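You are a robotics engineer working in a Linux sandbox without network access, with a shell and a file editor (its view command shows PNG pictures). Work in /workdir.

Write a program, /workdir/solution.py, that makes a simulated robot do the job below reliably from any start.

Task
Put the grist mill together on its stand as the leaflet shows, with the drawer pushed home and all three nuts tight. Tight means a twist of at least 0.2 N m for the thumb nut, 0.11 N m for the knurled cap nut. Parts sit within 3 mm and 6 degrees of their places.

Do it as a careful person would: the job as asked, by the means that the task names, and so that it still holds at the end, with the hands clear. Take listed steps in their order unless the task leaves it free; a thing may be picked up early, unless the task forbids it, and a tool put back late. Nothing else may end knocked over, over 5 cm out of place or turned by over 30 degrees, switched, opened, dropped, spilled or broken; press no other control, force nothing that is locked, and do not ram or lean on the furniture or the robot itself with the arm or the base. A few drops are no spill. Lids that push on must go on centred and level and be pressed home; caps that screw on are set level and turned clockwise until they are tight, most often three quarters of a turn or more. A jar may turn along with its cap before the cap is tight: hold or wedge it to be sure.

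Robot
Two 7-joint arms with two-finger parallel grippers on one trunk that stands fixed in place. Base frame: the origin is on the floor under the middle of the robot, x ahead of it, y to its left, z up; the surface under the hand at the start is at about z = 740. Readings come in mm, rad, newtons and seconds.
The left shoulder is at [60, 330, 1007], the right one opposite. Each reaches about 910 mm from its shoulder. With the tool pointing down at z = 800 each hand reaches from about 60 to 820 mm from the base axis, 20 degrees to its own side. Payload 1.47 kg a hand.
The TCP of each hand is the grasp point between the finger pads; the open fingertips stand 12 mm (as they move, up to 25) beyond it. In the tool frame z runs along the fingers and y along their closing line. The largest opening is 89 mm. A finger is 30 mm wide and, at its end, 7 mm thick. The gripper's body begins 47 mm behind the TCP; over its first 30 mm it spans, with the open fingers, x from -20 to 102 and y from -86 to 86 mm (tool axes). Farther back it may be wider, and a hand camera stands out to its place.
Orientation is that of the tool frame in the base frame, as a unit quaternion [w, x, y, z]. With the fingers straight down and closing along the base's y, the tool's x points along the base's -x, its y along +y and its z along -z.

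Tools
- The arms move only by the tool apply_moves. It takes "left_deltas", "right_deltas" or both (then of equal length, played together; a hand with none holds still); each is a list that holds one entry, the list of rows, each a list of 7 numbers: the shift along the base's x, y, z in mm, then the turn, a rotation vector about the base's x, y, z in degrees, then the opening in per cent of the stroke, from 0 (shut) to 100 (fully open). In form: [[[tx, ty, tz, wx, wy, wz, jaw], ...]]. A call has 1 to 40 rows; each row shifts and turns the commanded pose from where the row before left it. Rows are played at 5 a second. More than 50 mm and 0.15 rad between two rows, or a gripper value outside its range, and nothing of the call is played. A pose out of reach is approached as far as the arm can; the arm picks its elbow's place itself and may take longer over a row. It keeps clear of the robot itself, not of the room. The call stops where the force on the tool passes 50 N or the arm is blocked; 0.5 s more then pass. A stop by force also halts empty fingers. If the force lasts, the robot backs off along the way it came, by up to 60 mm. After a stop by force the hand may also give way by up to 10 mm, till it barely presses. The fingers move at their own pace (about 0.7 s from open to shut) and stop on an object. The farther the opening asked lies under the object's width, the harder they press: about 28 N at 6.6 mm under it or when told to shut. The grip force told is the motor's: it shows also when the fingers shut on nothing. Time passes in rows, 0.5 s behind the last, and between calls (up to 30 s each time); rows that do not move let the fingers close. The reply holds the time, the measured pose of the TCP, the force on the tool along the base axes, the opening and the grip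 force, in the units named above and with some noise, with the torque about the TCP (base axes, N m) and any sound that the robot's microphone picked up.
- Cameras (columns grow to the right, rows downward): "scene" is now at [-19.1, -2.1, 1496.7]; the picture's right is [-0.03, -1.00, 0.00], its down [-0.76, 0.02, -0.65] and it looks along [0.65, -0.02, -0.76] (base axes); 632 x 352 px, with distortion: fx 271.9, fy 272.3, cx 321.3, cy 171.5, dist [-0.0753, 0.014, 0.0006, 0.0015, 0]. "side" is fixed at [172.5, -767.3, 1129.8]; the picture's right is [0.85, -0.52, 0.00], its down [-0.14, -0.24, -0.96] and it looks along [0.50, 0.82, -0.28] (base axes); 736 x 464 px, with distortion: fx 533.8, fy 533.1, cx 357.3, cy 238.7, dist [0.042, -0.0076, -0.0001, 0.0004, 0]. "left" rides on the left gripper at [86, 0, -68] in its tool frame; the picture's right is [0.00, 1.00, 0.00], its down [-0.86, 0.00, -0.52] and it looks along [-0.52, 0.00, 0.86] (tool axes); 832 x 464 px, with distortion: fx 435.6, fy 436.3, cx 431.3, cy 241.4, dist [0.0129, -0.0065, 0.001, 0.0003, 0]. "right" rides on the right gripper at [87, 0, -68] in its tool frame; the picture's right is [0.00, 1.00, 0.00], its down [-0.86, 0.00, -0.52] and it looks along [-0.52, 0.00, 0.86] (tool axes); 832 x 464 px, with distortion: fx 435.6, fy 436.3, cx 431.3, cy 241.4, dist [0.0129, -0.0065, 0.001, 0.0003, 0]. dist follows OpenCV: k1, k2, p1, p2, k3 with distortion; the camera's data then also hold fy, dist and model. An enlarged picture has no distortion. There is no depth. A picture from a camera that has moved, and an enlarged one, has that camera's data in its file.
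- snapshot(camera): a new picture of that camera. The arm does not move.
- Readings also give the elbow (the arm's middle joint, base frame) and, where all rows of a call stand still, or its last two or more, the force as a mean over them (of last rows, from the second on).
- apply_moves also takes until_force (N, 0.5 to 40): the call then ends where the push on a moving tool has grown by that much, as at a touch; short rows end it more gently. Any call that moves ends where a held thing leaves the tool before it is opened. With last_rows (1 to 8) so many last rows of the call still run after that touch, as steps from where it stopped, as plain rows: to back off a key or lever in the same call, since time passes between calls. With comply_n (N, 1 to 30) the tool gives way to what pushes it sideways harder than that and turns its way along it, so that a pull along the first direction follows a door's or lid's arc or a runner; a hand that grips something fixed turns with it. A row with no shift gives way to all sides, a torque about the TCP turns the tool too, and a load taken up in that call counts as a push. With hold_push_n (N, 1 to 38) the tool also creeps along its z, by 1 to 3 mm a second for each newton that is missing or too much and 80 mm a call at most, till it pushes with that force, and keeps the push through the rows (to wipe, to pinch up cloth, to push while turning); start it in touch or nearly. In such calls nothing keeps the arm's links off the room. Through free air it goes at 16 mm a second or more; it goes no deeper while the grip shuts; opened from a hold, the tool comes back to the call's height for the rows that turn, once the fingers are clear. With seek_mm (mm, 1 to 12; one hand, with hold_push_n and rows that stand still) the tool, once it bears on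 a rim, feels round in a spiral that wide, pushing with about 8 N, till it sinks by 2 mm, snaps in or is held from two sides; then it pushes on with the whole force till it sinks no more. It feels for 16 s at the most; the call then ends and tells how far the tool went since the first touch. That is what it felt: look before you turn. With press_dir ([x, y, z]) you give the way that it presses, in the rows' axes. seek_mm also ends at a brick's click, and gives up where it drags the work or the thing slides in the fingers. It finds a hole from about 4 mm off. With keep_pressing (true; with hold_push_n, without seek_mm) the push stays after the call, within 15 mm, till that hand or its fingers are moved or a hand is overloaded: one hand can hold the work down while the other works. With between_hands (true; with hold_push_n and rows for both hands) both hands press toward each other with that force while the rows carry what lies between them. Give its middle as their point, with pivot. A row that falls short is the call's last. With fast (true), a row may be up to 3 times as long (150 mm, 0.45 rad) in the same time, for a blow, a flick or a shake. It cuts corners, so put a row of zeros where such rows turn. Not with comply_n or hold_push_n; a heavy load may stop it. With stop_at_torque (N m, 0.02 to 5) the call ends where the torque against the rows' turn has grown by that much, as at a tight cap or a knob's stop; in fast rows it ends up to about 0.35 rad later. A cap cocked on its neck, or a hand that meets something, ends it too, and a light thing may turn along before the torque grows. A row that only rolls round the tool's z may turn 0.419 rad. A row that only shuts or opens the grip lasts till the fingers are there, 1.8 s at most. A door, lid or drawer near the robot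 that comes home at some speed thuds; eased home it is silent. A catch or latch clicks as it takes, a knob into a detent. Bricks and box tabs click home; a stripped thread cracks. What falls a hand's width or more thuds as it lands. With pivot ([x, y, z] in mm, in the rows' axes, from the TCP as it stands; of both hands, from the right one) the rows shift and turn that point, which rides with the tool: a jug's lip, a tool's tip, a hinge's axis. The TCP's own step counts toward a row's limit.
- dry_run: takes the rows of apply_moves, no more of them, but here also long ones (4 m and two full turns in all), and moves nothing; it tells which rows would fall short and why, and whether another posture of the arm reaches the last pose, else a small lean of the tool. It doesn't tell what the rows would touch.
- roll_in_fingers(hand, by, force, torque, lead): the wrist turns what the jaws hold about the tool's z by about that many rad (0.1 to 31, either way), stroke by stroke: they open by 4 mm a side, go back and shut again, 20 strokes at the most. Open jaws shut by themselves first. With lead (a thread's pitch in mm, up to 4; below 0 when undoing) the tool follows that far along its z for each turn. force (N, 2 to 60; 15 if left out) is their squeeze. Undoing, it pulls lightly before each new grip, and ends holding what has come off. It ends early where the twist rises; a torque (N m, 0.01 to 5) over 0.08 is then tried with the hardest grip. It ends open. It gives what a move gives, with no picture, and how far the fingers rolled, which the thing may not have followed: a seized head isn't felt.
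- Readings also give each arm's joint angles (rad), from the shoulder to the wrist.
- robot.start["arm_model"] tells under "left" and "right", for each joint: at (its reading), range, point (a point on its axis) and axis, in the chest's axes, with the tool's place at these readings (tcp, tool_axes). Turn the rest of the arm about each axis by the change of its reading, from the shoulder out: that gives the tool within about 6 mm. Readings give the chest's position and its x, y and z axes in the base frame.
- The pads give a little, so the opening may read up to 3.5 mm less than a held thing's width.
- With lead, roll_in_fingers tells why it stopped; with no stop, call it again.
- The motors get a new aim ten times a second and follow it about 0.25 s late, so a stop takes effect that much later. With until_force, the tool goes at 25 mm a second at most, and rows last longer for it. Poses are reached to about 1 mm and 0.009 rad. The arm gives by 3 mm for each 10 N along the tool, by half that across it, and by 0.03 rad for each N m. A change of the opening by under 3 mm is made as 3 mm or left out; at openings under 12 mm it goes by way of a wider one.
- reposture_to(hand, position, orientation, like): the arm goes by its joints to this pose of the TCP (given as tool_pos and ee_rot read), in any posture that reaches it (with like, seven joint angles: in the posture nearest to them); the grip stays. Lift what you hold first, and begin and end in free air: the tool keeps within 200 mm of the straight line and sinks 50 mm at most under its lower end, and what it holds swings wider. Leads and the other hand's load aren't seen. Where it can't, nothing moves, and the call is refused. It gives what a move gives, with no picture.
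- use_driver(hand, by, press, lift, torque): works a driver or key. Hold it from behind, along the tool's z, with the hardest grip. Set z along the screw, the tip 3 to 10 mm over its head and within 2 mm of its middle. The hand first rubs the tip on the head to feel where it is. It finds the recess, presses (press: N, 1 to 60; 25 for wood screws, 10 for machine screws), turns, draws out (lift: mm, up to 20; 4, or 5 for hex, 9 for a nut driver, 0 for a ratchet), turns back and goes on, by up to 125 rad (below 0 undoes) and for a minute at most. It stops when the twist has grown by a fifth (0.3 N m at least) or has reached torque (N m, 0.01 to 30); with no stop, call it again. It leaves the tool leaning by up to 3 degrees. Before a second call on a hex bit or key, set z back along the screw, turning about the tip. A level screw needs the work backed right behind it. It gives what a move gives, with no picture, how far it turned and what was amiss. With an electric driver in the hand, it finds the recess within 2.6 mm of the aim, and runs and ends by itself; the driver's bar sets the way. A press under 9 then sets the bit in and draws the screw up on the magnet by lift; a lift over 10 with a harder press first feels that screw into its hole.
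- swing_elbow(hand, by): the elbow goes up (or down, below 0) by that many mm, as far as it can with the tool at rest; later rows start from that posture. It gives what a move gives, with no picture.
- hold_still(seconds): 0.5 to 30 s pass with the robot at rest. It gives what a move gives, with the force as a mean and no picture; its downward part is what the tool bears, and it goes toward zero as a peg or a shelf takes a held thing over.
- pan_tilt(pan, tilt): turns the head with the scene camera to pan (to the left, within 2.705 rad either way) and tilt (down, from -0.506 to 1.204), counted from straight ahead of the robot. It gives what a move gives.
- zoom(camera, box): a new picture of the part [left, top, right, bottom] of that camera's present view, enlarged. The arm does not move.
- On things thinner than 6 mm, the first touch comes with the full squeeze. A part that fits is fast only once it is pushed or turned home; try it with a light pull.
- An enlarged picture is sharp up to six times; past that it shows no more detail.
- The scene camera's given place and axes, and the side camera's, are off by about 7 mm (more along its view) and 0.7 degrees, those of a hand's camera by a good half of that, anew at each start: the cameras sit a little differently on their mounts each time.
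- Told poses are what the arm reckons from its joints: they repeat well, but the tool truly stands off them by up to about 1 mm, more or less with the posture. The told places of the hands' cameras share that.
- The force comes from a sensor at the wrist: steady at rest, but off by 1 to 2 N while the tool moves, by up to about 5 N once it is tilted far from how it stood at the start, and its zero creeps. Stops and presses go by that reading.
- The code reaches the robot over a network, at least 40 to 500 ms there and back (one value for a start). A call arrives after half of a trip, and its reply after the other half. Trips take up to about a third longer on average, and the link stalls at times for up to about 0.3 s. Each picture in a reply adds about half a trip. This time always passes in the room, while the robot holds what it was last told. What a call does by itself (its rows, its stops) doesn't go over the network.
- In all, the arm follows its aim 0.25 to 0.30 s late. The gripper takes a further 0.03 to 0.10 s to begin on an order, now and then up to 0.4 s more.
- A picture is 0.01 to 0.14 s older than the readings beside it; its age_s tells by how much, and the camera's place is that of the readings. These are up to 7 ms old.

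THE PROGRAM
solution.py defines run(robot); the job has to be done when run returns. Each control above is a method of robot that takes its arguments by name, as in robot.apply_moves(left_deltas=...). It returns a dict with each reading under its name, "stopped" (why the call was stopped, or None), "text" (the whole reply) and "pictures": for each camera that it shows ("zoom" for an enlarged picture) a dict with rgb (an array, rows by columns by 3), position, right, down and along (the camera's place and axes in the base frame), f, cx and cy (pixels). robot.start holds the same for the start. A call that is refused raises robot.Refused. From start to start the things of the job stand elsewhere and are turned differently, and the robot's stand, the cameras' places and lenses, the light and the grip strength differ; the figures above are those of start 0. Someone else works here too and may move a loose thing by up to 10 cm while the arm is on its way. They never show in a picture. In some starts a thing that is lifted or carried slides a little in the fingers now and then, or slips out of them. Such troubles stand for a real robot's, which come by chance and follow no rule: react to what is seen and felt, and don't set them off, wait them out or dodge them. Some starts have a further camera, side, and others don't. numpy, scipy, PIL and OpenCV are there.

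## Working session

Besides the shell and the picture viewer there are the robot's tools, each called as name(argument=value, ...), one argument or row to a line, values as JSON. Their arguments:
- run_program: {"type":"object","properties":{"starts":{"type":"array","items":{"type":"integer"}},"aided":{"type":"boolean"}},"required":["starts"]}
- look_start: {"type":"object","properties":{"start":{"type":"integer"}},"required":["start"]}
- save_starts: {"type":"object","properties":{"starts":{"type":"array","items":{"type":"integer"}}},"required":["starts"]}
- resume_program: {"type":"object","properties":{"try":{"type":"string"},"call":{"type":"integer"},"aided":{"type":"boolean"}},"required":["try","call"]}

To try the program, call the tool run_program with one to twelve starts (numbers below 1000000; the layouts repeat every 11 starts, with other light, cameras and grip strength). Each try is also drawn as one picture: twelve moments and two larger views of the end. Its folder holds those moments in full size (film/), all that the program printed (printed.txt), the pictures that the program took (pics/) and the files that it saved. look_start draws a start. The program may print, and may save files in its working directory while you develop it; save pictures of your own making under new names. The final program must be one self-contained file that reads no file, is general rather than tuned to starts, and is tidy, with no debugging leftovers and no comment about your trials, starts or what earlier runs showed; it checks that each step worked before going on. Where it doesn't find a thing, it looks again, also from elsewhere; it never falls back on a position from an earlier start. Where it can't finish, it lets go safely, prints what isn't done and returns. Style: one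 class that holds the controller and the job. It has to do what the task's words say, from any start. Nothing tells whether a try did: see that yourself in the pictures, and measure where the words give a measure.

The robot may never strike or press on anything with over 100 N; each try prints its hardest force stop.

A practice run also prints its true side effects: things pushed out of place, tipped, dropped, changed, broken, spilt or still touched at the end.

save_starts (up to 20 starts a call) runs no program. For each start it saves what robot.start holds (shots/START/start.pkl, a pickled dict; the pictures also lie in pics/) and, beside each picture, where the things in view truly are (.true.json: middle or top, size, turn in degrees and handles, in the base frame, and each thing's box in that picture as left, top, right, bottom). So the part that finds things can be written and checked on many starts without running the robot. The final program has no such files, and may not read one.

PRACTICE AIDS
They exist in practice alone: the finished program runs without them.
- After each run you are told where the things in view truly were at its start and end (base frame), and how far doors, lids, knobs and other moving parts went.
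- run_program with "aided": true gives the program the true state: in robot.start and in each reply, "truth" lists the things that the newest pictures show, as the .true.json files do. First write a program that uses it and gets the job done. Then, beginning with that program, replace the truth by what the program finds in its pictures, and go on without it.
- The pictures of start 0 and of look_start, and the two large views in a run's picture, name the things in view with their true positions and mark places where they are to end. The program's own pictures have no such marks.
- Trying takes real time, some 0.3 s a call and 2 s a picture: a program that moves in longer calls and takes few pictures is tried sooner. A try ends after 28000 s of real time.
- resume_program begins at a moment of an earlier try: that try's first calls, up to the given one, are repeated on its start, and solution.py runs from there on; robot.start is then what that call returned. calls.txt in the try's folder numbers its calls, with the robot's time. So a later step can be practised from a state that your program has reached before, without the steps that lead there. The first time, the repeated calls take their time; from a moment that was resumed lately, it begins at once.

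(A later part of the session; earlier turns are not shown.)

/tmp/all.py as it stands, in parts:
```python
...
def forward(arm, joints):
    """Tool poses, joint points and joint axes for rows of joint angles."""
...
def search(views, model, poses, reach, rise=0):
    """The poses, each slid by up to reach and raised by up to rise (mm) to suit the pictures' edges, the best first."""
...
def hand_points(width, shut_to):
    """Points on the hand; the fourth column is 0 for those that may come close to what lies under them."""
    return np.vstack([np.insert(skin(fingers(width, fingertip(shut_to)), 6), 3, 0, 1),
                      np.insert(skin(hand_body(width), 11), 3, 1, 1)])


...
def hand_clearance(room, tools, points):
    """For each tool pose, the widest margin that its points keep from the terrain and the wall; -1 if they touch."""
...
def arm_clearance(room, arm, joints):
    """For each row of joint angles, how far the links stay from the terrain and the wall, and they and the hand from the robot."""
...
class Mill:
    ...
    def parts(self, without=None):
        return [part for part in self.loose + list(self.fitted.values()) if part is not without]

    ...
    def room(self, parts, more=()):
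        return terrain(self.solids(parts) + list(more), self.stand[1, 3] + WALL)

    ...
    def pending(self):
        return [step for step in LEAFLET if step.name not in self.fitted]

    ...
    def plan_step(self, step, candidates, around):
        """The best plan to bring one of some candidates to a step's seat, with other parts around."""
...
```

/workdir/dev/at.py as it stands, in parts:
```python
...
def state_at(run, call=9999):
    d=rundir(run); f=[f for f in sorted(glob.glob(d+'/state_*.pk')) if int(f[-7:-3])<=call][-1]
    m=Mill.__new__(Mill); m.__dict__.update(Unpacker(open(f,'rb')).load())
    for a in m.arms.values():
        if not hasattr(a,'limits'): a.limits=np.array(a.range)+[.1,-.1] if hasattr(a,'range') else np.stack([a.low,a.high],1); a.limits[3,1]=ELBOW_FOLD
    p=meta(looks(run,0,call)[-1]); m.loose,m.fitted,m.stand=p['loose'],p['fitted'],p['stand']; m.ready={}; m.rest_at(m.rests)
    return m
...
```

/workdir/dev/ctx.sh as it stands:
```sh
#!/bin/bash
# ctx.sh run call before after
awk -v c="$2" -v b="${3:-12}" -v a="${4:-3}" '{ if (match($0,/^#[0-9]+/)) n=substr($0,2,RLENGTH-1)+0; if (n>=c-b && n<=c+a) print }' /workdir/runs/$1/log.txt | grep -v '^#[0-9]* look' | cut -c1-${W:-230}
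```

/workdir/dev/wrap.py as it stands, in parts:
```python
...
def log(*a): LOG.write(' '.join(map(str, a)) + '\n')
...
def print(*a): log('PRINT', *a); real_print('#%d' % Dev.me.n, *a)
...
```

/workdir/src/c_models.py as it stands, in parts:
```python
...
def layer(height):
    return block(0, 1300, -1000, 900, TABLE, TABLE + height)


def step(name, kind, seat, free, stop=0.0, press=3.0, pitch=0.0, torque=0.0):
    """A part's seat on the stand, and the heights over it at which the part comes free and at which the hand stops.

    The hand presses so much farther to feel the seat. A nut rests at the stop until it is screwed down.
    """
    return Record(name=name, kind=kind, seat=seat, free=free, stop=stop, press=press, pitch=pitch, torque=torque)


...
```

```bash
cd /workdir; ls runs/024_start51 runs/024_start58 2>&1 | head -8; for s in 52 59 61 62; do echo "--- $s"; grep -n "passed its limit" runs/024_start$s/log.txt | cut -c1-260; done; grep -h TEXT runs/024_*/log.txt | sed 's/[0-9.-]\+/N/g' | cut -c1-200 | sort | uniq -c | sort -rn | head -30
```

```text
runs/024_start51:
0003.pkl
0008.pkl
0011.pkl
0014.pkl
0017.pkl
0020.pkl
0023.pkl
--- 52
85:#100 t139 apply l[  0.  -0. -63.   0.   0.  -0.] until_f=5 -> [360.1  59.  763.5] w55.6 F[-0.2, 0.2, -0.1] j7 -2.36 stopped in row 4 (left hand): the force on the tool passed its limit at 50 N (the readings are from after the stop); the commanded pose is no
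--- 59
196:#193 t382 apply l[0. 0. 0. 0. 0. 0.]  -> [628.8 -80.2 833.8] w27.6 F[-0.6, 0.6, 3.4] j7 -1.47 stopped in row 1 (left hand): the force on the tool passed its limit at 50 N (the readings are from after the stop); the commanded pose is now the measured one
--- 61
305:#284 t570 repos r  -> [618.5 -26.2 916. ] w62.4 F[-5.9, -5.1, 7.3] j7 0.97 [ 1.05  0.76 -0.51  1.3  -0.32  1.25]stopped (right hand): the force on the tool passed its limit at 98 N (the readings are from after the stop); the commanded pose is now the measu
306:PRINT fit the ring burr: stopped (right hand): the force on the tool passed its limit at 98 N (the readings are from after the stop); the commanded pose is now the measured one
--- 62
332:#350 t656 apply l[0. 0. 0. 0. 0. 0.]  -> [629.1 -30.9 834.4] w27.9 F[-0.1, 0.4, 3.6] j7 -1.51 stopped in row 1 (left hand): the force on the tool passed its limit at 50 N (the readings are from after the stop); the commanded pose is now the measured one
     97      TEXT ['fingers rolled: N', 'strokes: N']
     64      TEXT ['hardest press of base, trunk or arm so far: N N']
     16      TEXT ['the left tool went since the first touch: [N, N, N]']
      8      TEXT ['the left forearm leant on something, up to N N']
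      6      TEXT ['the left forearm leant on something, up to N N', 'hardest press of base, trunk or arm so far: N N']
      5      TEXT ['the right tool went since the first touch: [N, N, N]']
      3      TEXT ['heard: thud']
      1      TEXT ['right hand out of reach, approached as far as the arm can: row N (row N: the arm would meet the other arm; short by N mm and N rad)']
```

```bash
cd /workdir; W=250 dev/ctx.sh 024_start61 284 18 6
```

```text
#266 t522 apply l[ 0.  0. 60.  0.  0.  0.] until_f=12 -> [730.3 176.  832. ] w67.6 F[0.5, -0.4, -3.1] j7 1.30 
== fetched housing left lean -55 cost 7.6 width 66.6
#267 t524 repos l  -> [629.3 198.9 981.9] w67.6 F[0.5, -0.6, -2.7] j7 1.11 [ 1.62  0.46 -1.54  2.37 -0.67 -0.26]
REFUSED reposture_to it found no way there; nothing moved
#268 t527 repos l  -> [571.5 100.5 905.6] w67.6 F[0.3, -0.4, -2.9] j7 1.44 [ 1.28  0.2  -0.89  2.29 -1.03  0.16]
#269 t529 repos l  -> [ 540.3   24.3 1022.9] w67.6 F[0.5, -0.7, -2.9] j7 1.75 [ 1.18 -0.05 -0.49  2.21 -1.36  0.58]
#270 t531 repos l  -> [624.5 -29.7 982.4] w67.6 F[0.6, -0.4, -2.9] j7 1.73 [ 0.9   0.33 -0.28  1.87 -1.29  0.46]
    TRUTH held burr housing [ 0.2   0.79 -1.  ] yaw -90.0 tilt 0
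    fit housing 0.82 d [-0.1 -0.  -0. ] r[ 0.1 -0.1  0. ]
    fit housing 0.83 d [ 0. -0. -0.] r[ 0.1 -0.4  0. ]
    fit stand 0.57 d [-0.  0. -0.] r[ 0.  -0.  -0.1]
#273 t536 apply l[ 0.1  0.1 -7.  -0.1  0.2  0.1]  -> [625.1 -30.8 975.7] w67.6 F[0.5, -0.3, -2.8] j7 1.76 
#274 t543 apply l[   0.     0.  -148.3    0.     0.     0. ] until_f=7 -> [624.7 -30.2 831.1] w67.6 F[-0.1, -0.6, 1.1] j7 2.29 
#275 t546 apply l[0. 0. 0. 0. 0. 0.]  -> [624.4 -30.1 831. ] w73.2 F[0.2, -0.6, 0.5] j7 2.28 
#276 t547 apply l[ 0.  0. 12.  0.  0.  0.] until_f=8 -> [624.8 -30.6 840.6] w73.2 F[0.5, -0.5, 0.4] j7 2.25 
#277 t549 apply l[0. 0. 0. 0. 0. 0.]  -> [624.8 -30.5 840.4] w81.2 F[0.5, -0.5, 0.4] j7 2.25 
#278 t555 apply l[  0.   0. 130.   0.   0.   0.] until_f=8 -> [624.9 -30.5 970.8] w81.2 F[0.4, -0.5, 0.5] j7 1.78 
    fit housing 0.59 d [ 0.1 -0.3  0. ] r[0.  0.  0.1]
==== fit the ring burr (call 280)
#281 t562 repos l  -> [ 299.8  359.6 1100.5] w81.2 F[0.3, -0.4, 0.5] j7 -0.18 [-0.17 -1.13 -0.01  2.55  0.06  1.37]
#282 t564 apply r[0. 0. 0. 0. 0. 0.]  -> [ 300.  -359.7 1100.1] w70.4 F[0.7, 0.1, 0.4] j7 -0.18 
#283 t566 repos r  -> [ 264.3 -354.9 1250.6] w70.4 F[0.7, -0.3, 0.6] j7 -0.15 [-0.16 -0.95 -0.02  2.01  0.05  1.74]
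#284 t570 repos r  -> [618.5 -26.2 916. ] w62.4 F[-5.9, -5.1, 7.3] j7 0.97 [ 1.05  0.76 -0.51  1.3  -0.32  1.25]stopped (right hand): the force on the tool passed its limit at 98 N (the readings are from after the stop); the commanded pose is now the
PRINT fit the ring burr: stopped (right hand): the force on the tool passed its limit at 98 N (the readings are from after the stop); the commanded pose is now the measured one
#285 t571 apply l[0. 0. 0. 0. 0. 0.]  -> [ 300.2  359.3 1100.6] w88.8 F[0.2, -0.5, 0.4] j7 -0.18 
#286 t574 apply r[0. 0. 0. 0. 0. 0.]  -> [617.4 -30.  916.4] w70.0 F[-5.3, -7.7, 6.3] j7 0.97 
#287 t575 apply r[ 0.  0. 20.  0.  0.  0.] until_f=15 -> [617.7 -26.3 931.3] w70.8 F[-1.6, -2.6, 0.6] j7 0.95 
#288 t577 apply l[0. 0. 0. 0. 0. 0.]  -> [ 300.5  359.5 1100.6] w88.8 F[0.2, -0.4, 0.5] j7 -0.18 
#289 t579 repos r  -> [618.7 -27.1 980.3] w70.8 F[0.2, 0.5, 1.0] j7 0.90 [ 1.04  0.73 -0.52  1.17 -0.33  1.4 ]
#290 t584 repos r  -> [ 299.9 -359.7 1099.6] w70.8 F[0.7, -0.1, 0.6] j7 -0.17 [-0.17 -1.13 -0.01  2.56  0.05  1.36]
```

```bash
cd /workdir; export OMP_NUM_THREADS=1 OPENBLAS_NUM_THREADS=1; grep -n "^28[2-5]\b\|^ *28[2-5]" runs/024_start61/calls.txt | cut -c1-400; sed -n 283,287p runs/024_start61/calls.txt | cut -c1-400; cat > /tmp/t6.py <<'E'
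import sys; sys.path.insert(0,'/workdir/dev')
from at import *
m=state_at('024_start61',281); step=m.pending()[0]; print(step.name, list(m.fitted))
p=m.plan_step(step,m.loose,m.parts()); print(p.hand,p.lean,p.cost,p.joints)
a=np.array([-0.16,-0.95,-0.02,2.01,0.05,1.74,-0.15]); stop=np.array([1.05,0.76,-0.51,1.3,-0.32,1.25,.97]); arm=m.arms['right']
print((stop-a)/(p.joints-a))
path=np.linspace(a,p.joints,30); T=forward(arm,path)[0]; room=m.room(m.parts(),[layer(30)]); hc=hand_clearance(room,T,hand_points(70,70)); ac=arm_clearance(room,arm,path)
for t,h,c in zip(T[15:],hc[15:],ac[15:]): print(t[:3,3].round(0),h,round(c))
E
python3 /tmp/t6.py
```

```text
282:282 564.0 s apply_moves
283:283 566.2 s reposture_to
284:284 569.7 s reposture_to
285:285 571.2 s apply_moves
283 566.2 s reposture_to
284 569.7 s reposture_to
285 571.2 s apply_moves
286 573.5 s apply_moves
287 575.4 s apply_moves
ring burr ['drawer', 'sieve ring', 'lower bush', 'spindle', 'cone burr', 'feed worm', 'burr housing']
right -55 6.247234242819056 [ 1.41  1.19 -0.7   1.05 -0.4   0.89  1.67]
[0.77 0.8  0.72 0.74 0.83 0.58 0.61]
[ 609. -204. 1114.] 24 156
[ 623. -179. 1096.] 24 152
[ 634. -152. 1078.] 24 150
[ 644. -124. 1060.] 24 147
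[ 650.  -95. 1042.] 24 141
[ 655.  -65. 1023.] 24 133
[ 656.  -34. 1004.] 24 124
[655.  -1. 985.] 24 115
[651.  32. 966.] 24 105
[644.  65. 946.] 24 93
[634.  99. 925.] 16 73
[621. 133. 905.] 24 60
[604. 167. 883.] 24 50
[584. 200. 861.] 24 35
[560. 232. 838.] 24 31
```

```bash
cd /workdir; export OMP_NUM_THREADS=1 OPENBLAS_NUM_THREADS=1; cat > /tmp/t7.py <<'E'
import sys; sys.path.insert(0,'/workdir/dev')
from at import *
rows=[]
for d in sorted(glob.glob('/workdir/runs/024_*')):
    run=d.split('/')[-1]
    try: m=state_at(run,100)
    except Exception as e: print(run,e); continue
    last={}; tprev=0; ref=0
    T={int(l.split()[0]):float(l.split()[1]) for l in open(d+'/calls.txt') if l[0].isdigit()} if os.path.exists(d+'/calls.txt') else {}
    for l in open(d+'/log.txt'):
        if l.startswith('REFUSED'): ref+=1; print(run,l.strip())
        k=re.match(r'#(\d+) t(\d+) (\w+) ([lr])',l)
        if not k: continue
        h=k[4]
        if k[3]=='repos':
            j=re.search(r'j7 (\S+) \[(.*?)\]',l); q=np.r_[list(map(float,j[2].split())),float(j[1])]
            if h in last:
                P=forward(m.arms['left' if h=='l' else 'right'],np.linspace(last[h],q,20))[0][:,:3,3]
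                u=P[-1]-P[0]; s=np.clip((P-P[0])@u/(u@u+1e-9),0,1); dev=np.linalg.norm(P-P[0]-s[:,None]*u,axis=1).max(); sink=min(P[0,2],P[-1,2])-P[:,2].min()
                rows.append((dev,sink,np.abs(q-last[h]).max(),run,int(k[1])))
            last[h]=q
        elif '[0. 0. 0. 0. 0. 0.]' not in l: last.pop(h,None)
print(len(rows))
for r in sorted(rows,key=lambda r:-r[0])[:25]: print('dev %.0f sink %.0f dq %.1f'%r[:3],r[3:])
print()
for r in sorted(rows,key=lambda r:-r[1])[:10]: print('dev %.0f sink %.0f dq %.1f'%r[:3],r[3:])
E
python3 /tmp/t7.py
```

```text
024_start50 REFUSED reposture_to it found no way there; nothing moved
024_start50 REFUSED reposture_to it found no way there; nothing moved
024_start50 REFUSED reposture_to it found no way there; nothing moved
024_start50 REFUSED reposture_to it found no way there; nothing moved
024_start52 REFUSED reposture_to it found no way there; nothing moved
024_start52 REFUSED reposture_to it found no way there; nothing moved
024_start53 REFUSED reposture_to it found no way there; nothing moved
024_start53 REFUSED reposture_to it found no way there; nothing moved
024_start53 REFUSED reposture_to it found no way there; nothing moved
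024_start54 REFUSED reposture_to it found no way there; nothing moved
024_start54 REFUSED reposture_to it found no way there; nothing moved
024_start54 REFUSED reposture_to it found no way there; nothing moved
024_start56 REFUSED reposture_to it found no way there; nothing moved
024_start56 REFUSED reposture_to it found no way there; nothing moved
024_start56 REFUSED reposture_to it found no way there; nothing moved
024_start56 REFUSED reposture_to it found no way there; nothing moved
024_start57 REFUSED reposture_to it found no way there; nothing moved
024_start59 REFUSED reposture_to it found no way there; nothing moved
024_start59 REFUSED reposture_to it found no way there; nothing moved
024_start60 REFUSED reposture_to it found no way there; nothing moved
024_start60 REFUSED reposture_to it found no way there; nothing moved
024_start60 REFUSED reposture_to it found no way there; nothing moved
024_start61 REFUSED reposture_to it found no way there; nothing moved
024_start62 REFUSED reposture_to it found no way there; nothing moved
024_start62 REFUSED reposture_to it found no way there; nothing moved
024_start62 REFUSED reposture_to it found no way there; nothing moved
024_start62 REFUSED reposture_to it found no way there; nothing moved
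024_start62 REFUSED reposture_to it found no way there; nothing moved
024_start62 REFUSED reposture_to it found no way there; nothing moved
1303
dev 251 sink 0 dq 1.7 ('024_start59', 253)
dev 242 sink 0 dq 2.1 ('024_start53', 205)
dev 214 sink 0 dq 2.2 ('024_start50', 343)
dev 200 sink 0 dq 2.4 ('024_start60', 676)
dev 198 sink 0 dq 2.1 ('024_start60', 417)
dev 198 sink 0 dq 2.4 ('024_start60', 747)
dev 197 sink 0 dq 2.2 ('024_start60', 488)
dev 196 sink 0 dq 2.4 ('024_start60', 818)
dev 189 sink 0 dq 2.3 ('024_start56', 239)
dev 186 sink 0 dq 1.9 ('024_start50', 207)
dev 186 sink 0 dq 1.9 ('024_start50', 212)
dev 181 sink 0 dq 1.9 ('024_start61', 212)
dev 181 sink 0 dq 1.9 ('024_start61', 207)
dev 180 sink 0 dq 2.4 ('024_start52', 362)
dev 180 sink 0 dq 2.2 ('024_start53', 464)
dev 177 sink 0 dq 2.1 ('024_start53', 277)
dev 172 sink 0 dq 2.5 ('024_start62', 490)
dev 170 sink 0 dq 2.0 ('024_start52', 309)
dev 168 sink 0 dq 1.9 ('024_start57', 503)
dev 167 sink 0 dq 2.3 ('024_start53', 487)
dev 166 sink 0 dq 2.4 ('024_start61', 135)
dev 166 sink 0 dq 1.9 ('024_start59', 178)
dev 166 sink 0 dq 2.3 ('024_start62', 185)
dev 164 sink 0 dq 2.4 ('024_start50', 135)
dev 162 sink 0 dq 2.0 ('024_start60', 768)

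dev 111 sink 45 dq 3.1 ('024_start61', 604)
dev 137 sink 44 dq 4.8 ('024_start62', 515)
dev 59 sink 42 dq 1.7 ('024_start50', 145)
dev 45 sink 32 dq 2.1 ('024_start54', 311)
dev 43 sink 30 dq 1.8 ('024_start60', 283)
dev 39 sink 27 dq 1.2 ('024_start60', 743)
dev 41 sink 26 dq 1.1 ('024_start61', 654)
dev 30 sink 26 dq 0.8 ('024_start53', 263)
dev 38 sink 26 dq 1.2 ('024_start60', 605)
dev 27 sink 26 dq 0.9 ('024_start60', 762)
```

```bash
cd /workdir; W=200 dev/ctx.sh 024_start59 193 8 8; echo; W=200 dev/ctx.sh 024_start62 350 8 8; echo;  W=200 dev/ctx.sh 024_start52 100 12 10
```

```text
    fit bush 0.81 d [-0.1 -0.2  0. ] r[-0. -0. -0.]
#186 t371 apply l[ 0.  0. 60.  0.  0.  0.] until_f=12 -> [ 440.6 -199.6  834.8] w21.1 F[0.0, 0.0, 0.2] j7 -1.98 
== fetched bush left lean 0 cost 0.4 width 21.9
#187 t373 repos l  -> [543.1 -18.2 898.1] w21.1 F[0.0, 0.2, 0.2] j7 -1.48 [ 0.65  0.48 -0.03  1.59  0.02  1.07]
#188 t375 repos l  -> [628.  -80.1 858.8] w21.1 F[0.1, 0.2, 0.3] j7 -1.48 [ 0.63  0.99 -0.02  0.85  0.01  1.3 ]
    TRUTH held brass bush [ 0.21  0.3  -0.1 ] yaw -45.0 tilt 0
    fit bush 0.79 d [-0.   0.1  0. ] r[ 0.2 -0.1 -0. ]
    fit bush 0.81 d [ 0.2  0.4 -0. ] r[ 1.1 -0.6  0. ]
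    fit stand 0.82 d [-0.2 -0.  -0. ] r[-0. -0. -0.]
#191 t378 apply l[-0.   0.3 -7.2 -0.1 -0.   0.2]  -> [628.1 -80.  851. ] w21.1 F[0.2, 0.0, 0.0] j7 -1.48 
#192 t381 apply l[  0.   0. -21.   0.   0.   0.] until_f=7 -> [628.3 -80.  832.1] w21.1 F[-0.5, 0.2, 3.2] j7 -1.48 
#193 t382 apply l[0. 0. 0. 0. 0. 0.]  -> [628.8 -80.2 833.8] w27.6 F[-0.6, 0.6, 3.4] j7 -1.47 stopped in row 1 (left hand): the force on the tool passed its limit at 50 N (the readings are from after 
#194 t383 apply l[ 0.  0. 12.  0.  0.  0.] until_f=8 -> [628.3 -80.  844.5] w27.6 F[0.1, 0.3, 0.1] j7 -1.47 
#195 t385 apply l[0. 0. 0. 0. 0. 0.]  -> [628.3 -80.  844.3] w35.6 F[0.0, 0.1, 0.4] j7 -1.47 
#196 t387 apply l[ 0.  0. 18.  0.  0.  0.] until_f=8 -> [628.6 -79.8 862.2] w35.6 F[0.0, 0.1, 0.5] j7 -1.47 
    fit bush 0.78 d [-0.1  0.1  0. ] r[ 0. -0. -0.]
==== fit the spindle (call 198)
#199 t391 repos l  -> [542.3 -18.7 901.8] w35.6 F[-0.1, 0.1, 0.6] j7 -1.46 [ 0.62  0.48  0.    1.59 -0.    1.07]
#200 t394 repos l  -> [ 299.9  359.9 1099.9] w35.6 F[-0.3, 0.2, 0.5] j7 -0.17 [-0.17 -1.12 -0.01  2.55  0.06  1.37]
#201 t396 apply r[0. 0. 0. 0. 0. 0.]  -> [ 300.1 -359.9 1100. ] w26.5 F[-0.3, -0.2, 0.2] j7 -0.17 

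#342 t646 apply l[ 0.  0. 60.  0.  0.  0.] until_f=12 -> [668.9 101.9 834.1] w22.0 F[0.8, 0.0, 0.0] j7 -1.14 
== fetched bush left lean 0 cost 0.4 width 21.9
#343 t648 repos l  -> [668.8 103.2 952.3] w22.0 F[0.6, -0.7, 0.1] j7 -1.14 [ 0.33  0.67  0.04  1.15 -0.03  1.33]
#344 t649 repos l  -> [627.9 -30.5 978.2] w22.0 F[0.6, -0.1, 0.1] j7 -1.52 [ 0.55  0.82  0.04  0.82 -0.03  1.51]
#345 t650 repos l  -> [628.1 -29.8 858.7] w22.0 F[0.6, -0.1, 0.3] j7 -1.51 [ 0.54  0.82  0.05  1.15 -0.04  1.17]
    TRUTH held brass bush [ 0.08 -0.27  0.3 ] yaw -116.0 tilt 0
    fit bush 0.80 d [0.  0.1 0. ] r[ 0.2 -0.  -0. ]
    fit bush 0.83 d [ 0.2  0.4 -0. ] r[ 1.3 -0.7 -0. ]
    fit stand 0.75 d [-0.1 -0.  -0. ] r[0.  0.  0.1]
#348 t653 apply l[-0.1  0.  -7.2 -0.1 -0.1  0.1]  -> [628.1 -30.1 851. ] w22.0 F[0.8, -0.1, 0.1] j7 -1.51 
#349 t655 apply l[  0.   0. -21.   0.   0.   0.] until_f=7 -> [628.4 -30.1 832.2] w22.0 F[0.7, 0.1, 0.8] j7 -1.51 stopped in row 5 (left hand): TOUCH
#350 t656 apply l[0. 0. 0. 0. 0. 0.]  -> [629.1 -30.9 834.4] w27.9 F[-0.1, 0.4, 3.6] j7 -1.51 stopped in row 1 (left hand): the force on the tool passed its limit at 50 N (the readings are from after 
#351 t658 apply l[ 0.  0. 12.  0.  0.  0.] until_f=8 -> [628.2 -30.3 845. ] w27.9 F[0.7, 0.0, 0.0] j7 -1.51 
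#352 t660 apply l[0. 0. 0. 0. 0. 0.]  -> [628.3 -30.3 845.2] w35.9 F[0.6, -0.2, 0.0] j7 -1.51 
#353 t661 apply l[ 0.  0. 18.  0.  0.  0.] until_f=8 -> [628.5 -30.5 862.5] w35.9 F[0.6, 0.0, 0.0] j7 -1.51 
    fit bush 0.77 d [-0.1 -0.2  0. ] r[ 0. -0. -0.]
==== fit the spindle (call 355)
#356 t669 repos l  -> [543.3  24.7 902.2] w35.9 F[0.4, 0.1, 0.2] j7 -1.51 [ 0.5   0.4   0.07  1.71 -0.03  1.03]
#357 t672 repos l  -> [ 299.8  360.1 1099.5] w35.9 F[0.8, 0.0, 0.5] j7 -0.19 [-0.19 -1.13 -0.    2.56  0.07  1.37]
#358 t674 apply r[0. 0. 0. 0. 0. 0.]  -> [ 300.1 -360.  1099.9] w25.6 F[-0.2, 0.6, -0.4] j7 -0.18 

#88 t117 repos l  -> [425.4 -44.6 823.6] w70.0 F[-0.2, 0.7, 0.7] j7 -2.30 [ 0.78  0.37  0.02  2.   -0.01  0.77]
    fit sieve 0.81 d [-0.2 -0.1  0. ] r[ 0. -0. -0.]
#91 t120 apply l[  0.5  -0.1 -10.    0.    0.    0. ]  -> [426.1 -44.  813.8] w70.0 F[-0.1, 0.2, 0.2] j7 -2.30 
#92 t123 apply l[  0.   0. -50.   0.   0.   0.] until_f=6 -> [425.6 -44.3 763.3] w70.0 F[-0.2, 0.2, 0.3] j7 -2.29 
#93 t125 apply l[0. 0. 0. 0. 0. 0.]  -> [425.6 -44.4 763.5] w55.6 F[0.0, 0.0, 0.3] j7 -2.29 
    fit sieve 0.76 d [-0.   0.2  0. ] r[ 0. -0. -0.]
#96 t130 apply l[ 0.  0. 60.  0.  0.  0.] until_f=12 -> [425.8 -44.2 823.9] w55.6 F[-0.3, 0.2, -0.2] j7 -2.29 
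== fetched sieve left lean 0 cost 1.2 width 56.0
    TRUTH held sieve ring [0.03 0.37 0.85] yaw -4.0 tilt 0
    fit sieve 0.78 d [-0.1 -0.   0.1] r[ 0.  -0.2  0. ]
    fit sieve 0.81 d [-0.5 -0.   0.6] r[0.  0.1 0. ]
#99 t135 repos l  -> [360.2  60.  823.4] w55.6 F[-0.2, 0.2, -0.2] j7 -2.38 [0.69 0.03 0.04 2.47 0.01 0.65]
#100 t139 apply l[  0.  -0. -63.   0.   0.  -0.] until_f=5 -> [360.1  59.  763.5] w55.6 F[-0.2, 0.2, -0.1] j7 -2.36 stopped in row 4 (left hand): the force on the tool passed its limit at 50 N (the re
#101 t141 apply l[0. 0. 0. 0. 0. 0.]  -> [360.2  60.5 763.5] w61.5 F[-0.2, 0.2, 0.2] j7 -2.37 
#102 t142 apply l[ 0.  0. 12.  0.  0.  0.] until_f=8 -> [360.3  60.4 776.1] w61.5 F[-0.2, 0.1, 0.3] j7 -2.37 
#103 t144 apply l[0. 0. 0. 0. 0. 0.]  -> [360.1  60.6 775.8] w69.5 F[-0.2, 0.3, 0.4] j7 -2.37 
#104 t146 apply l[ 0.  0. 48.  0.  0.  0.] until_f=8 -> [360.3  59.7 824.1] w69.5 F[-0.3, 0.2, 0.3] j7 -2.38 
#105 t150 apply l[0. 0. 0. 0. 0. 0.]  -> [360.2  59.8 823.8] w35.5 F[-0.3, 0.1, 0.4] j7 -2.38 
#106 t152 repos l  -> [ 503.3 -106.3  834.5] w35.5 F[-0.5, 0.2, 0.2] j7 -2.28 [ 0.74  0.65  0.05  1.52 -0.03  0.97]
    fit bush 0.81 d [-0.2  0.1  0. ] r[ 0. -0. -0.]
#109 t155 apply l[  0.5   0.1 -10.    0.    0.    0. ]  -> [ 504.3 -105.9  825. ] w35.5 F[-0.2, -0.1, 0.3] j7 -2.28 
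#110 t158 apply l[  0.   0. -50.   0.   0.   0.] until_f=6 -> [ 504.3 -106.   774.3] w35.5 F[0.0, 0.3, 0.4] j7 -2.28 
```

```bash
cd /workdir; grep -n "sieve" runs/024_start52/log.txt | cut -c1-200 | head -30; n=$(grep -n "==== fit the sieve" runs/024_start52/log.txt | cut -d: -f1); sed -n "$n,+36p" runs/024_start52/log.txt | cut -c1-200
```

```text
4:== find_stand () 0s cpu; stand [622.4 -30.7 798. ] r[-0.   0.   0.1]; missing ['drawer', 'sieve', 'bush', 'spindle', 'cone']; 
40:== calibrate () 2s cpu; stand [627.5 -30.3 798. ] r[-0.   0.  -0.1]; missing ['drawer', 'sieve', 'bush', 'spindle', 'cone']; 
66:== survey (0,) 93s cpu; stand [627.5 -30.3 798. ] r[-0.   0.  -0.1]; missing []; drawer [445.7 313.2 740. ] r[ 0.  -0.  83.7] 0.59, sieve [425.  -44.3 740. ] r[-0.  -0.   2.4] 0.54, bush [ 793.7 -1
72:    fit sieve 0.81 d [-0.2 -0.1  0. ] r[ 0. -0. -0.]
77:    fit sieve 0.76 d [-0.   0.2  0. ] r[ 0. -0. -0.]
79:== fetched sieve left lean 0 cost 1.2 width 56.0
81:    TRUTH held sieve ring [0.03 0.37 0.85] yaw -4.0 tilt 0
82:    fit sieve 0.78 d [-0.1 -0.   0.1] r[ 0.  -0.2  0. ]
83:    fit sieve 0.81 d [-0.5 -0.   0.6] r[0.  0.1 0. ]
212:==== fit the sieve ring (call 210)
216:    fit sieve 0.82 d [0.  0.3 0. ] r[ 0. -0. -0.]
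221:    fit sieve 0.79 d [0.2 0.  0. ] r[ 0. -0. -0.]
223:== fetched sieve left lean 0 cost 0.4 width 56.0
227:    TRUTH held sieve ring [-0.44 -0.15  0.55] yaw 53.0 tilt 0
228:    fit sieve 0.78 d [-0.  -0.1  0.1] r[ 0.3 -0.1  0. ]
229:    fit sieve 0.80 d [-0.3 -0.4  0.5] r[ 0.1  0.1 -0. ]
238:    fit sieve 0.79 d [-0.2 -0.   0. ] r[ 0. -0. -0.]
==== fit the sieve ring (call 210)
#211 t365 apply l[0. 0. 0. 0. 0. 0.]  -> [526.9 -29.7 854.6] w70.0 F[-0.5, -0.1, 0.5] j7 -2.48 
#212 t367 repos l  -> [360.1  60.1 823.5] w70.0 F[-0.3, -0.5, 0.1] j7 -2.36 [ 0.63  0.03  0.1   2.47 -0.01  0.64]
#214 look left
    fit sieve 0.82 d [0.  0.3 0. ] r[ 0. -0. -0.]
#215 t369 apply l[  0.   -0.4 -10.    0.    0.   -0. ]  -> [360.   59.9 812.5] w70.0 F[-0.5, -0.3, 1.0] j7 -2.35 
#216 t372 apply l[  0.   0. -50.   0.   0.   0.] until_f=6 -> [359.4  59.6 762.8] w70.0 F[-0.5, -0.1, 0.6] j7 -2.35 
#217 t374 apply l[0. 0. 0. 0. 0. 0.]  -> [360.5  59.2 763.3] w55.6 F[-1.1, 0.9, 3.6] j7 -2.35 
#219 look left
    fit sieve 0.79 d [0.2 0.  0. ] r[ 0. -0. -0.]
#220 t380 apply l[ 0.  0. 60.  0.  0.  0.] until_f=12 -> [359.7  60.  822.7] w55.6 F[-0.6, -0.1, 0.0] j7 -2.36 
== fetched sieve left lean 0 cost 0.4 width 56.0
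#221 t382 repos l  -> [542.7  23.9 883.5] w55.6 F[-0.6, -0.1, -0.2] j7 -1.53 [ 0.55  0.42  0.02  1.73 -0.01  0.99]
#222 t384 repos l  -> [627.3 -30.4 844.2] w55.6 F[-0.7, -0.1, 0.1] j7 -1.53 [ 0.55  0.84  0.02  1.17 -0.02  1.14]
#224 look left
    TRUTH held sieve ring [-0.44 -0.15  0.55] yaw 53.0 tilt 0
    fit sieve 0.78 d [-0.  -0.1  0.1] r[ 0.3 -0.1  0. ]
    fit sieve 0.80 d [-0.3 -0.4  0.5] r[ 0.1  0.1 -0. ]
    fit stand 0.91 d [ 0.3 -0.1 -0. ] r[0. 0. 0.]
#225 t386 apply l[ 0.5  0.4 -6.9 -0.1  0.1  0.2]  -> [628.5 -29.8 837.7] w55.6 F[-0.8, -0.5, 0.3] j7 -1.52 
#226 t388 apply l[  0.    0.  -19.5   0.    0.    0. ] until_f=7 -> [628.3 -29.9 821.4] w55.6 F[-0.7, 0.2, 0.9] j7 -1.52 stopped in row 4 (left hand): TOUCH
#227 t389 apply l[0. 0. 0. 0. 0. 0.]  -> [628.3 -29.9 821.3] w61.5 F[-0.6, 0.0, 0.6] j7 -1.52 
#228 t391 apply l[ 0.  0. 12.  0.  0.  0.] until_f=8 -> [627.8 -29.8 833.6] w61.5 F[-0.6, -0.1, 0.3] j7 -1.52 
#229 t392 apply l[0. 0. 0. 0. 0. 0.]  -> [627.7 -29.7 833.4] w69.5 F[-0.6, 0.0, 0.3] j7 -1.52 
#230 t394 apply l[ 0.  0. 18.  0.  0.  0.] until_f=8 -> [628.  -30.  851.7] w69.5 F[-0.6, 0.0, 0.3] j7 -1.52 
#232 look left
    fit sieve 0.79 d [-0.2 -0.   0. ] r[ 0. -0. -0.]
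==== fit the lower bush (call 232)
#233 t397 apply l[0. 0. 0. 0. 0. 0.]  -> [627.9 -29.9 851.3] w35.5 F[-0.5, 0.0, 0.4] j7 -1.52 
#234 t399 repos l  -> [543.   24.  890.9] w35.5 F[-0.6, 0.1, 0.5] j7 -1.51 [ 0.52  0.41  0.05  1.72 -0.02  1.  ]
#235 t400 repos l  -> [ 500.1 -180.3  834.6] w35.5 F[-0.8, 0.0, 0.5] j7 -2.20 [ 0.83  0.86  0.04  1.16 -0.04  1.13]
#237 look left
    fit bush 0.81 d [-0.2 -0.2  0. ] r[ 0. -0. -0.]
#238 t403 apply l[  0.5  -0.2 -10.    0.    0.    0. ]  -> [ 500.5 -179.9  824.8] w35.5 F[-0.7, 0.0, 0.5] j7 -2.19 
#239 t406 apply l[  0.   0. -50.   0.   0.   0.] until_f=6 -> [ 500.  -179.6  773.9] w35.5 F[-0.5, 0.1, 0.7] j7 -2.19 
#240 t407 apply l[0. 0. 0. 0. 0. 0.]  -> [ 500.1 -179.6  774.2] w21.6 F[-0.4, 0.1, 0.8] j7 -2.19 
#242 look left
```

View /workdir/runs/024_start52/film.png

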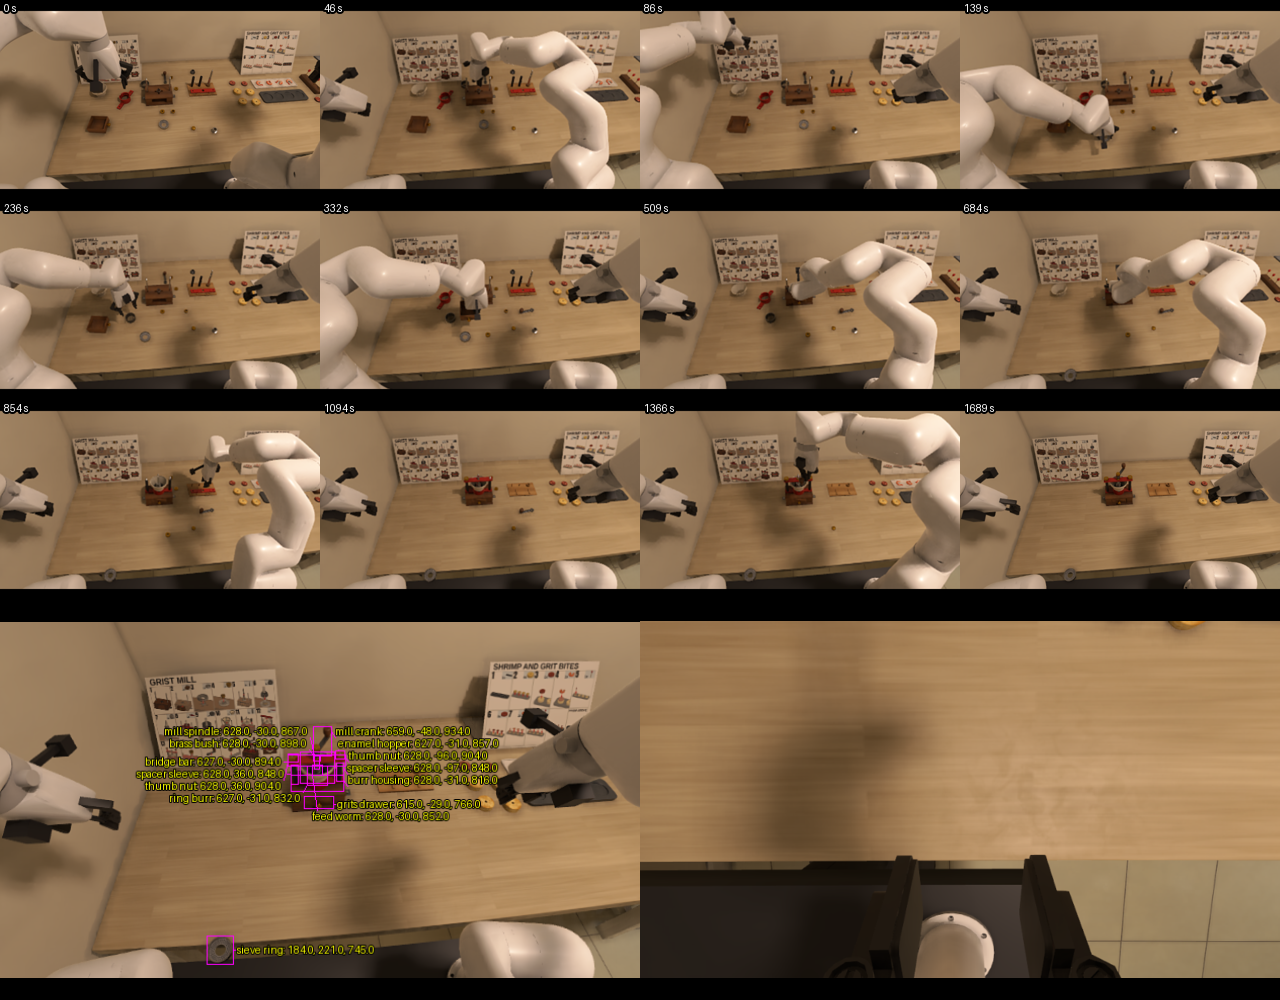

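```bash
cd /workdir; W=170 dev/ctx.sh 024_start52 252 5 10 | grep -v "fit "; echo; grep -h -A14 "== fetched bush" runs/02[234]_*/log.txt | grep -E "0\. 0\. 0\. 0\. 0\. 0\.\].* 83[0-9]\.[0-9]\] w2" | cut -c1-150;  echo; W=220 dev/ctx.sh 024_start54 564 12 3
```

```text
    TRUTH held brass bush [ 0.6   0.51 -0.1 ] yaw -73.0 tilt 1
#248 t419 apply l[ 0.1  0.3 -7.5  0.   0.2  0.2]  -> [627.7 -30.  850.3] w21.6 F[-0.8, 0.1, 0.7] j7 -1.53 
#249 t420 apply l[  0.    0.  -20.6   0.    0.    0. ] until_f=7 -> [627.8 -30.1 832.1] w21.6 F[-1.6, 0.6, 3.4] j7 -1.53 
#250 t422 apply l[0. 0. 0. 0. 0. 0.]  -> [628.1 -29.9 830.9] w27.2 F[-0.6, 0.1, 2.6] j7 -1.52 
#251 t423 apply l[ 0.  0. 12.  0.  0.  0.] until_f=8 -> [627.3 -29.8 842.5] w27.2 F[-0.7, 0.2, 0.1] j7 -1.52 
#252 t424 apply l[0. 0. 0. 0. 0. 0.]  -> [627.3 -29.8 842.1] w37.2 F[-0.8, 0.1, 0.1] j7 -1.52 
#253 t426 apply l[ 0.  0. 18.  0.  0.  0.] until_f=8 -> [627.1 -29.3 860.2] w37.2 F[-0.7, 0.2, 0.1] j7 -1.52 
#256 t430 repos l  -> [541.4  24.2 898.6] w37.2 F[-0.5, 0.2, 0.1] j7 -1.51 [ 0.54  0.4   0.03  1.72 -0.02  1.02]
#257 t433 repos l  -> [ 300.4  360.6 1099.7] w37.2 F[-0.8, 1.1, 0.2] j7 -0.19 [-0.18 -1.12 -0.01  2.56  0.06  1.36]
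#258 t434 apply r[0. 0. 0. 0. 0. 0.]  -> [ 299.9 -360.2 1099.7] w25.7 F[0.3, 0.2, 0.5] j7 -0.18 
#259 t438 repos r  -> [ 696.1 -366.   903.9] w25.7 F[0.1, 0.1, 0.8] j7 2.01 [-0.02  0.63 -0.06  1.34  0.03  1.18]
#262 t441 apply r[0. 0. 0. 0. 0. 0.]  -> [ 695.5 -366.1  903.1] w25.7 F[0.1, 0.2, 0.5] j7 2.01 

#196 t319 apply r[0. 0. 0. 0. 0. 0.]  -> [629.  -28.5 832.6] w28.0 F[-0.4, 0.0, 0.7] j7 2.18 
#200 t325 apply r[0. 0. 0. 0. 0. 0.]  -> [628.2 -29.6 834.3] w28.5 F[0.1, -0.2, 4.4] j7 2.59 
#192 t339 apply l[0. 0. 0. 0. 0. 0.]  -> [679.1  19.8 833.9] w27.7 F[-0.6, -0.3, 4.8] j7 -1.62 
#214 t342 apply l[0. 0. 0. 0. 0. 0.]  -> [628.3 -80.1 831.7] w27.1 F[0.4, 0.0, -0.4] j7 -1.46 
#184 t323 apply l[0. 0. 0. 0. 0. 0.]  -> [679.7  19.1 833.9] w28.0 F[-1.2, 0.3, 6.4] j7 -1.63 
#175 t302 apply l[0. 0. 0. 0. 0. 0.]  -> [627.7 -30.  833.1] w28.0 F[-0.1, -0.3, 1.9] j7 -1.52 
#301 t520 apply l[0. 0. 0. 0. 0. 0.]  -> [629.3 -30.3 833.8] w27.7 F[-0.1, 0.3, 5.8] j7 -1.52 
#250 t392 apply l[0. 0. 0. 0. 0. 0.]  -> [627.8 -30.7 834.2] w27.5 F[-0.8, 0.0, 3.6] j7 -1.53 
#169 t336 apply r[0. 0. 0. 0. 0. 0.]  -> [628.5  69.8 834.1] w28.1 F[-0.1, 0.0, 2.9] j7 1.66 
#234 t424 apply r[0. 0. 0. 0. 0. 0.]  -> [628.5 -29.8 834.1] w27.6 F[0.8, -0.2, 3.6] j7 2.58 
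#256 t442 apply r[0. 0. 0. 0. 0. 0.]  -> [628.5 -30.  833.6] w28.0 F[0.5, -0.1, 2.0] j7 2.58 
#175 t295 apply r[0. 0. 0. 0. 0. 0.]  -> [628.8 -28.7 834.2] w27.6 F[0.3, -0.8, 3.8] j7 2.58 
#250 t422 apply l[0. 0. 0. 0. 0. 0.]  -> [628.1 -29.9 830.9] w27.2 F[-0.6, 0.1, 2.6] j7 -1.52 
#190 t315 apply r[0. 0. 0. 0. 0. 0.]  -> [628.3 -80.  833.7] w28.4 F[-1.4, -0.8, 6.2] j7 2.51 
#362 t739 apply r[0. 0. 0. 0. 0. 0.]  -> [628.  -29.7 833.9] w28.0 F[-0.1, 0.4, 5.1] j7 2.58 
#196 t346 apply r[0. 0. 0. 0. 0. 0.]  -> [628.4 -29.6 833.8] w28.0 F[-0.4, -0.6, 5.7] j7 2.58 
#193 t382 apply l[0. 0. 0. 0. 0. 0.]  -> [628.8 -80.2 833.8] w27.6 F[-0.6, 0.6, 3.4] j7 -1.47 stopped in row 1 (left hand): the force on the tool pass
#183 t303 apply l[0. 0. 0. 0. 0. 0.]  -> [678.5  18.9 833.7] w28.0 F[0.5, -1.1, 2.7] j7 -1.63 
#175 t330 apply l[0. 0. 0. 0. 0. 0.]  -> [628.2 -31.  833.7] w28.0 F[1.0, -0.4, 3.4] j7 -1.52 
#350 t656 apply l[0. 0. 0. 0. 0. 0.]  -> [629.1 -30.9 834.4] w27.9 F[-0.1, 0.4, 3.6] j7 -1.51 stopped in row 1 (left hand): the force on the tool pass

#552 t1512 apply r[  0.    0.  -14.9   0.    0.    0. ] until_f=7 -> [627.9 -79.6 963.7] w20.8 F[-0.6, -0.6, 5.4] j7 2.11 
#553 t1513 apply r[0. 0. 0. 0. 0. 0.]  -> [627.9 -79.6 963.7] w28.4 F[-0.1, -0.4, 0.7] j7 2.11 
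#554 t1515 apply r[ 0.  0. 12.  0.  0.  0.] until_f=8 -> [627.7 -79.7 971.5] w28.4 F[0.0, -0.5, 0.5] j7 2.10 
#555 t1516 apply r[0. 0. 0. 0. 0. 0.]  -> [627.7 -79.6 971.5] w36.4 F[-0.1, -0.4, 0.7] j7 2.10 
#556 t1517 apply r[ 0.  0. 18.  0.  0.  0.] until_f=8 -> [627.6 -79.8 989.7] w36.4 F[-0.1, -0.6, 0.6] j7 2.09 
    fit cap 0.72 d [ 0.2 -0.   0. ] r[-0. -0. -0.]
#559 t1522 repos r  -> [ 589.1  -80.5 1042.2] w36.4 F[0.0, 0.0, 0.7] j7 0.75 [ 0.47  0.03  0.04  1.97 -0.4   0.7 ]
    fit crank 0.53 d [ 0.9 -0.6 -0. ] r[-1.4 -4.3 -0.4]
#562 t1526 repos r  -> [ 300.3 -359.8 1099.6] w36.4 F[-0.1, -0.2, 0.8] j7 -0.18 [-0.17 -1.12 -0.01  2.55  0.05  1.37]
#563 t1528 apply l[0. 0. 0. 0. 0. 0.]  -> [ 300.1  359.9 1099.8] w60.0 F[-0.6, -0.1, 0.5] j7 -0.18 
#564 t1530 repos l  -> [ 388.3  313.6 1082.4] w60.0 F[-0.1, -0.1, 0.3] j7 -0.13 [ 0.09 -0.87 -0.14  2.55  0.14  1.04]stopped (left hand): the arm was blocked; the commanded pose is now the measured one
     TEXT ['the left forearm leant on something, up to 33 N']
PRINT fit the cap nut: stopped (left hand): the arm was blocked; the commanded pose is now the measured one
#565 t1532 apply l[0. 0. 0. 0. 0. 0.]  -> [ 388.3  313.6 1082.3] w68.0 F[-0.1, -0.1, 0.5] j7 -0.13 
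#566 t1533 apply l[ 0.  0. 20.  0.  0.  0.] until_f=15 -> [ 387.8  313.7 1102.2] w68.0 F[-0.1, 0.0, 0.5] j7 -0.12 
#567 t1534 apply r[0. 0. 0. 0. 0. 0.]  -> [ 300.2 -359.9 1100.8] w44.4 F[-0.1, -0.2, 0.6] j7 -0.18 
```

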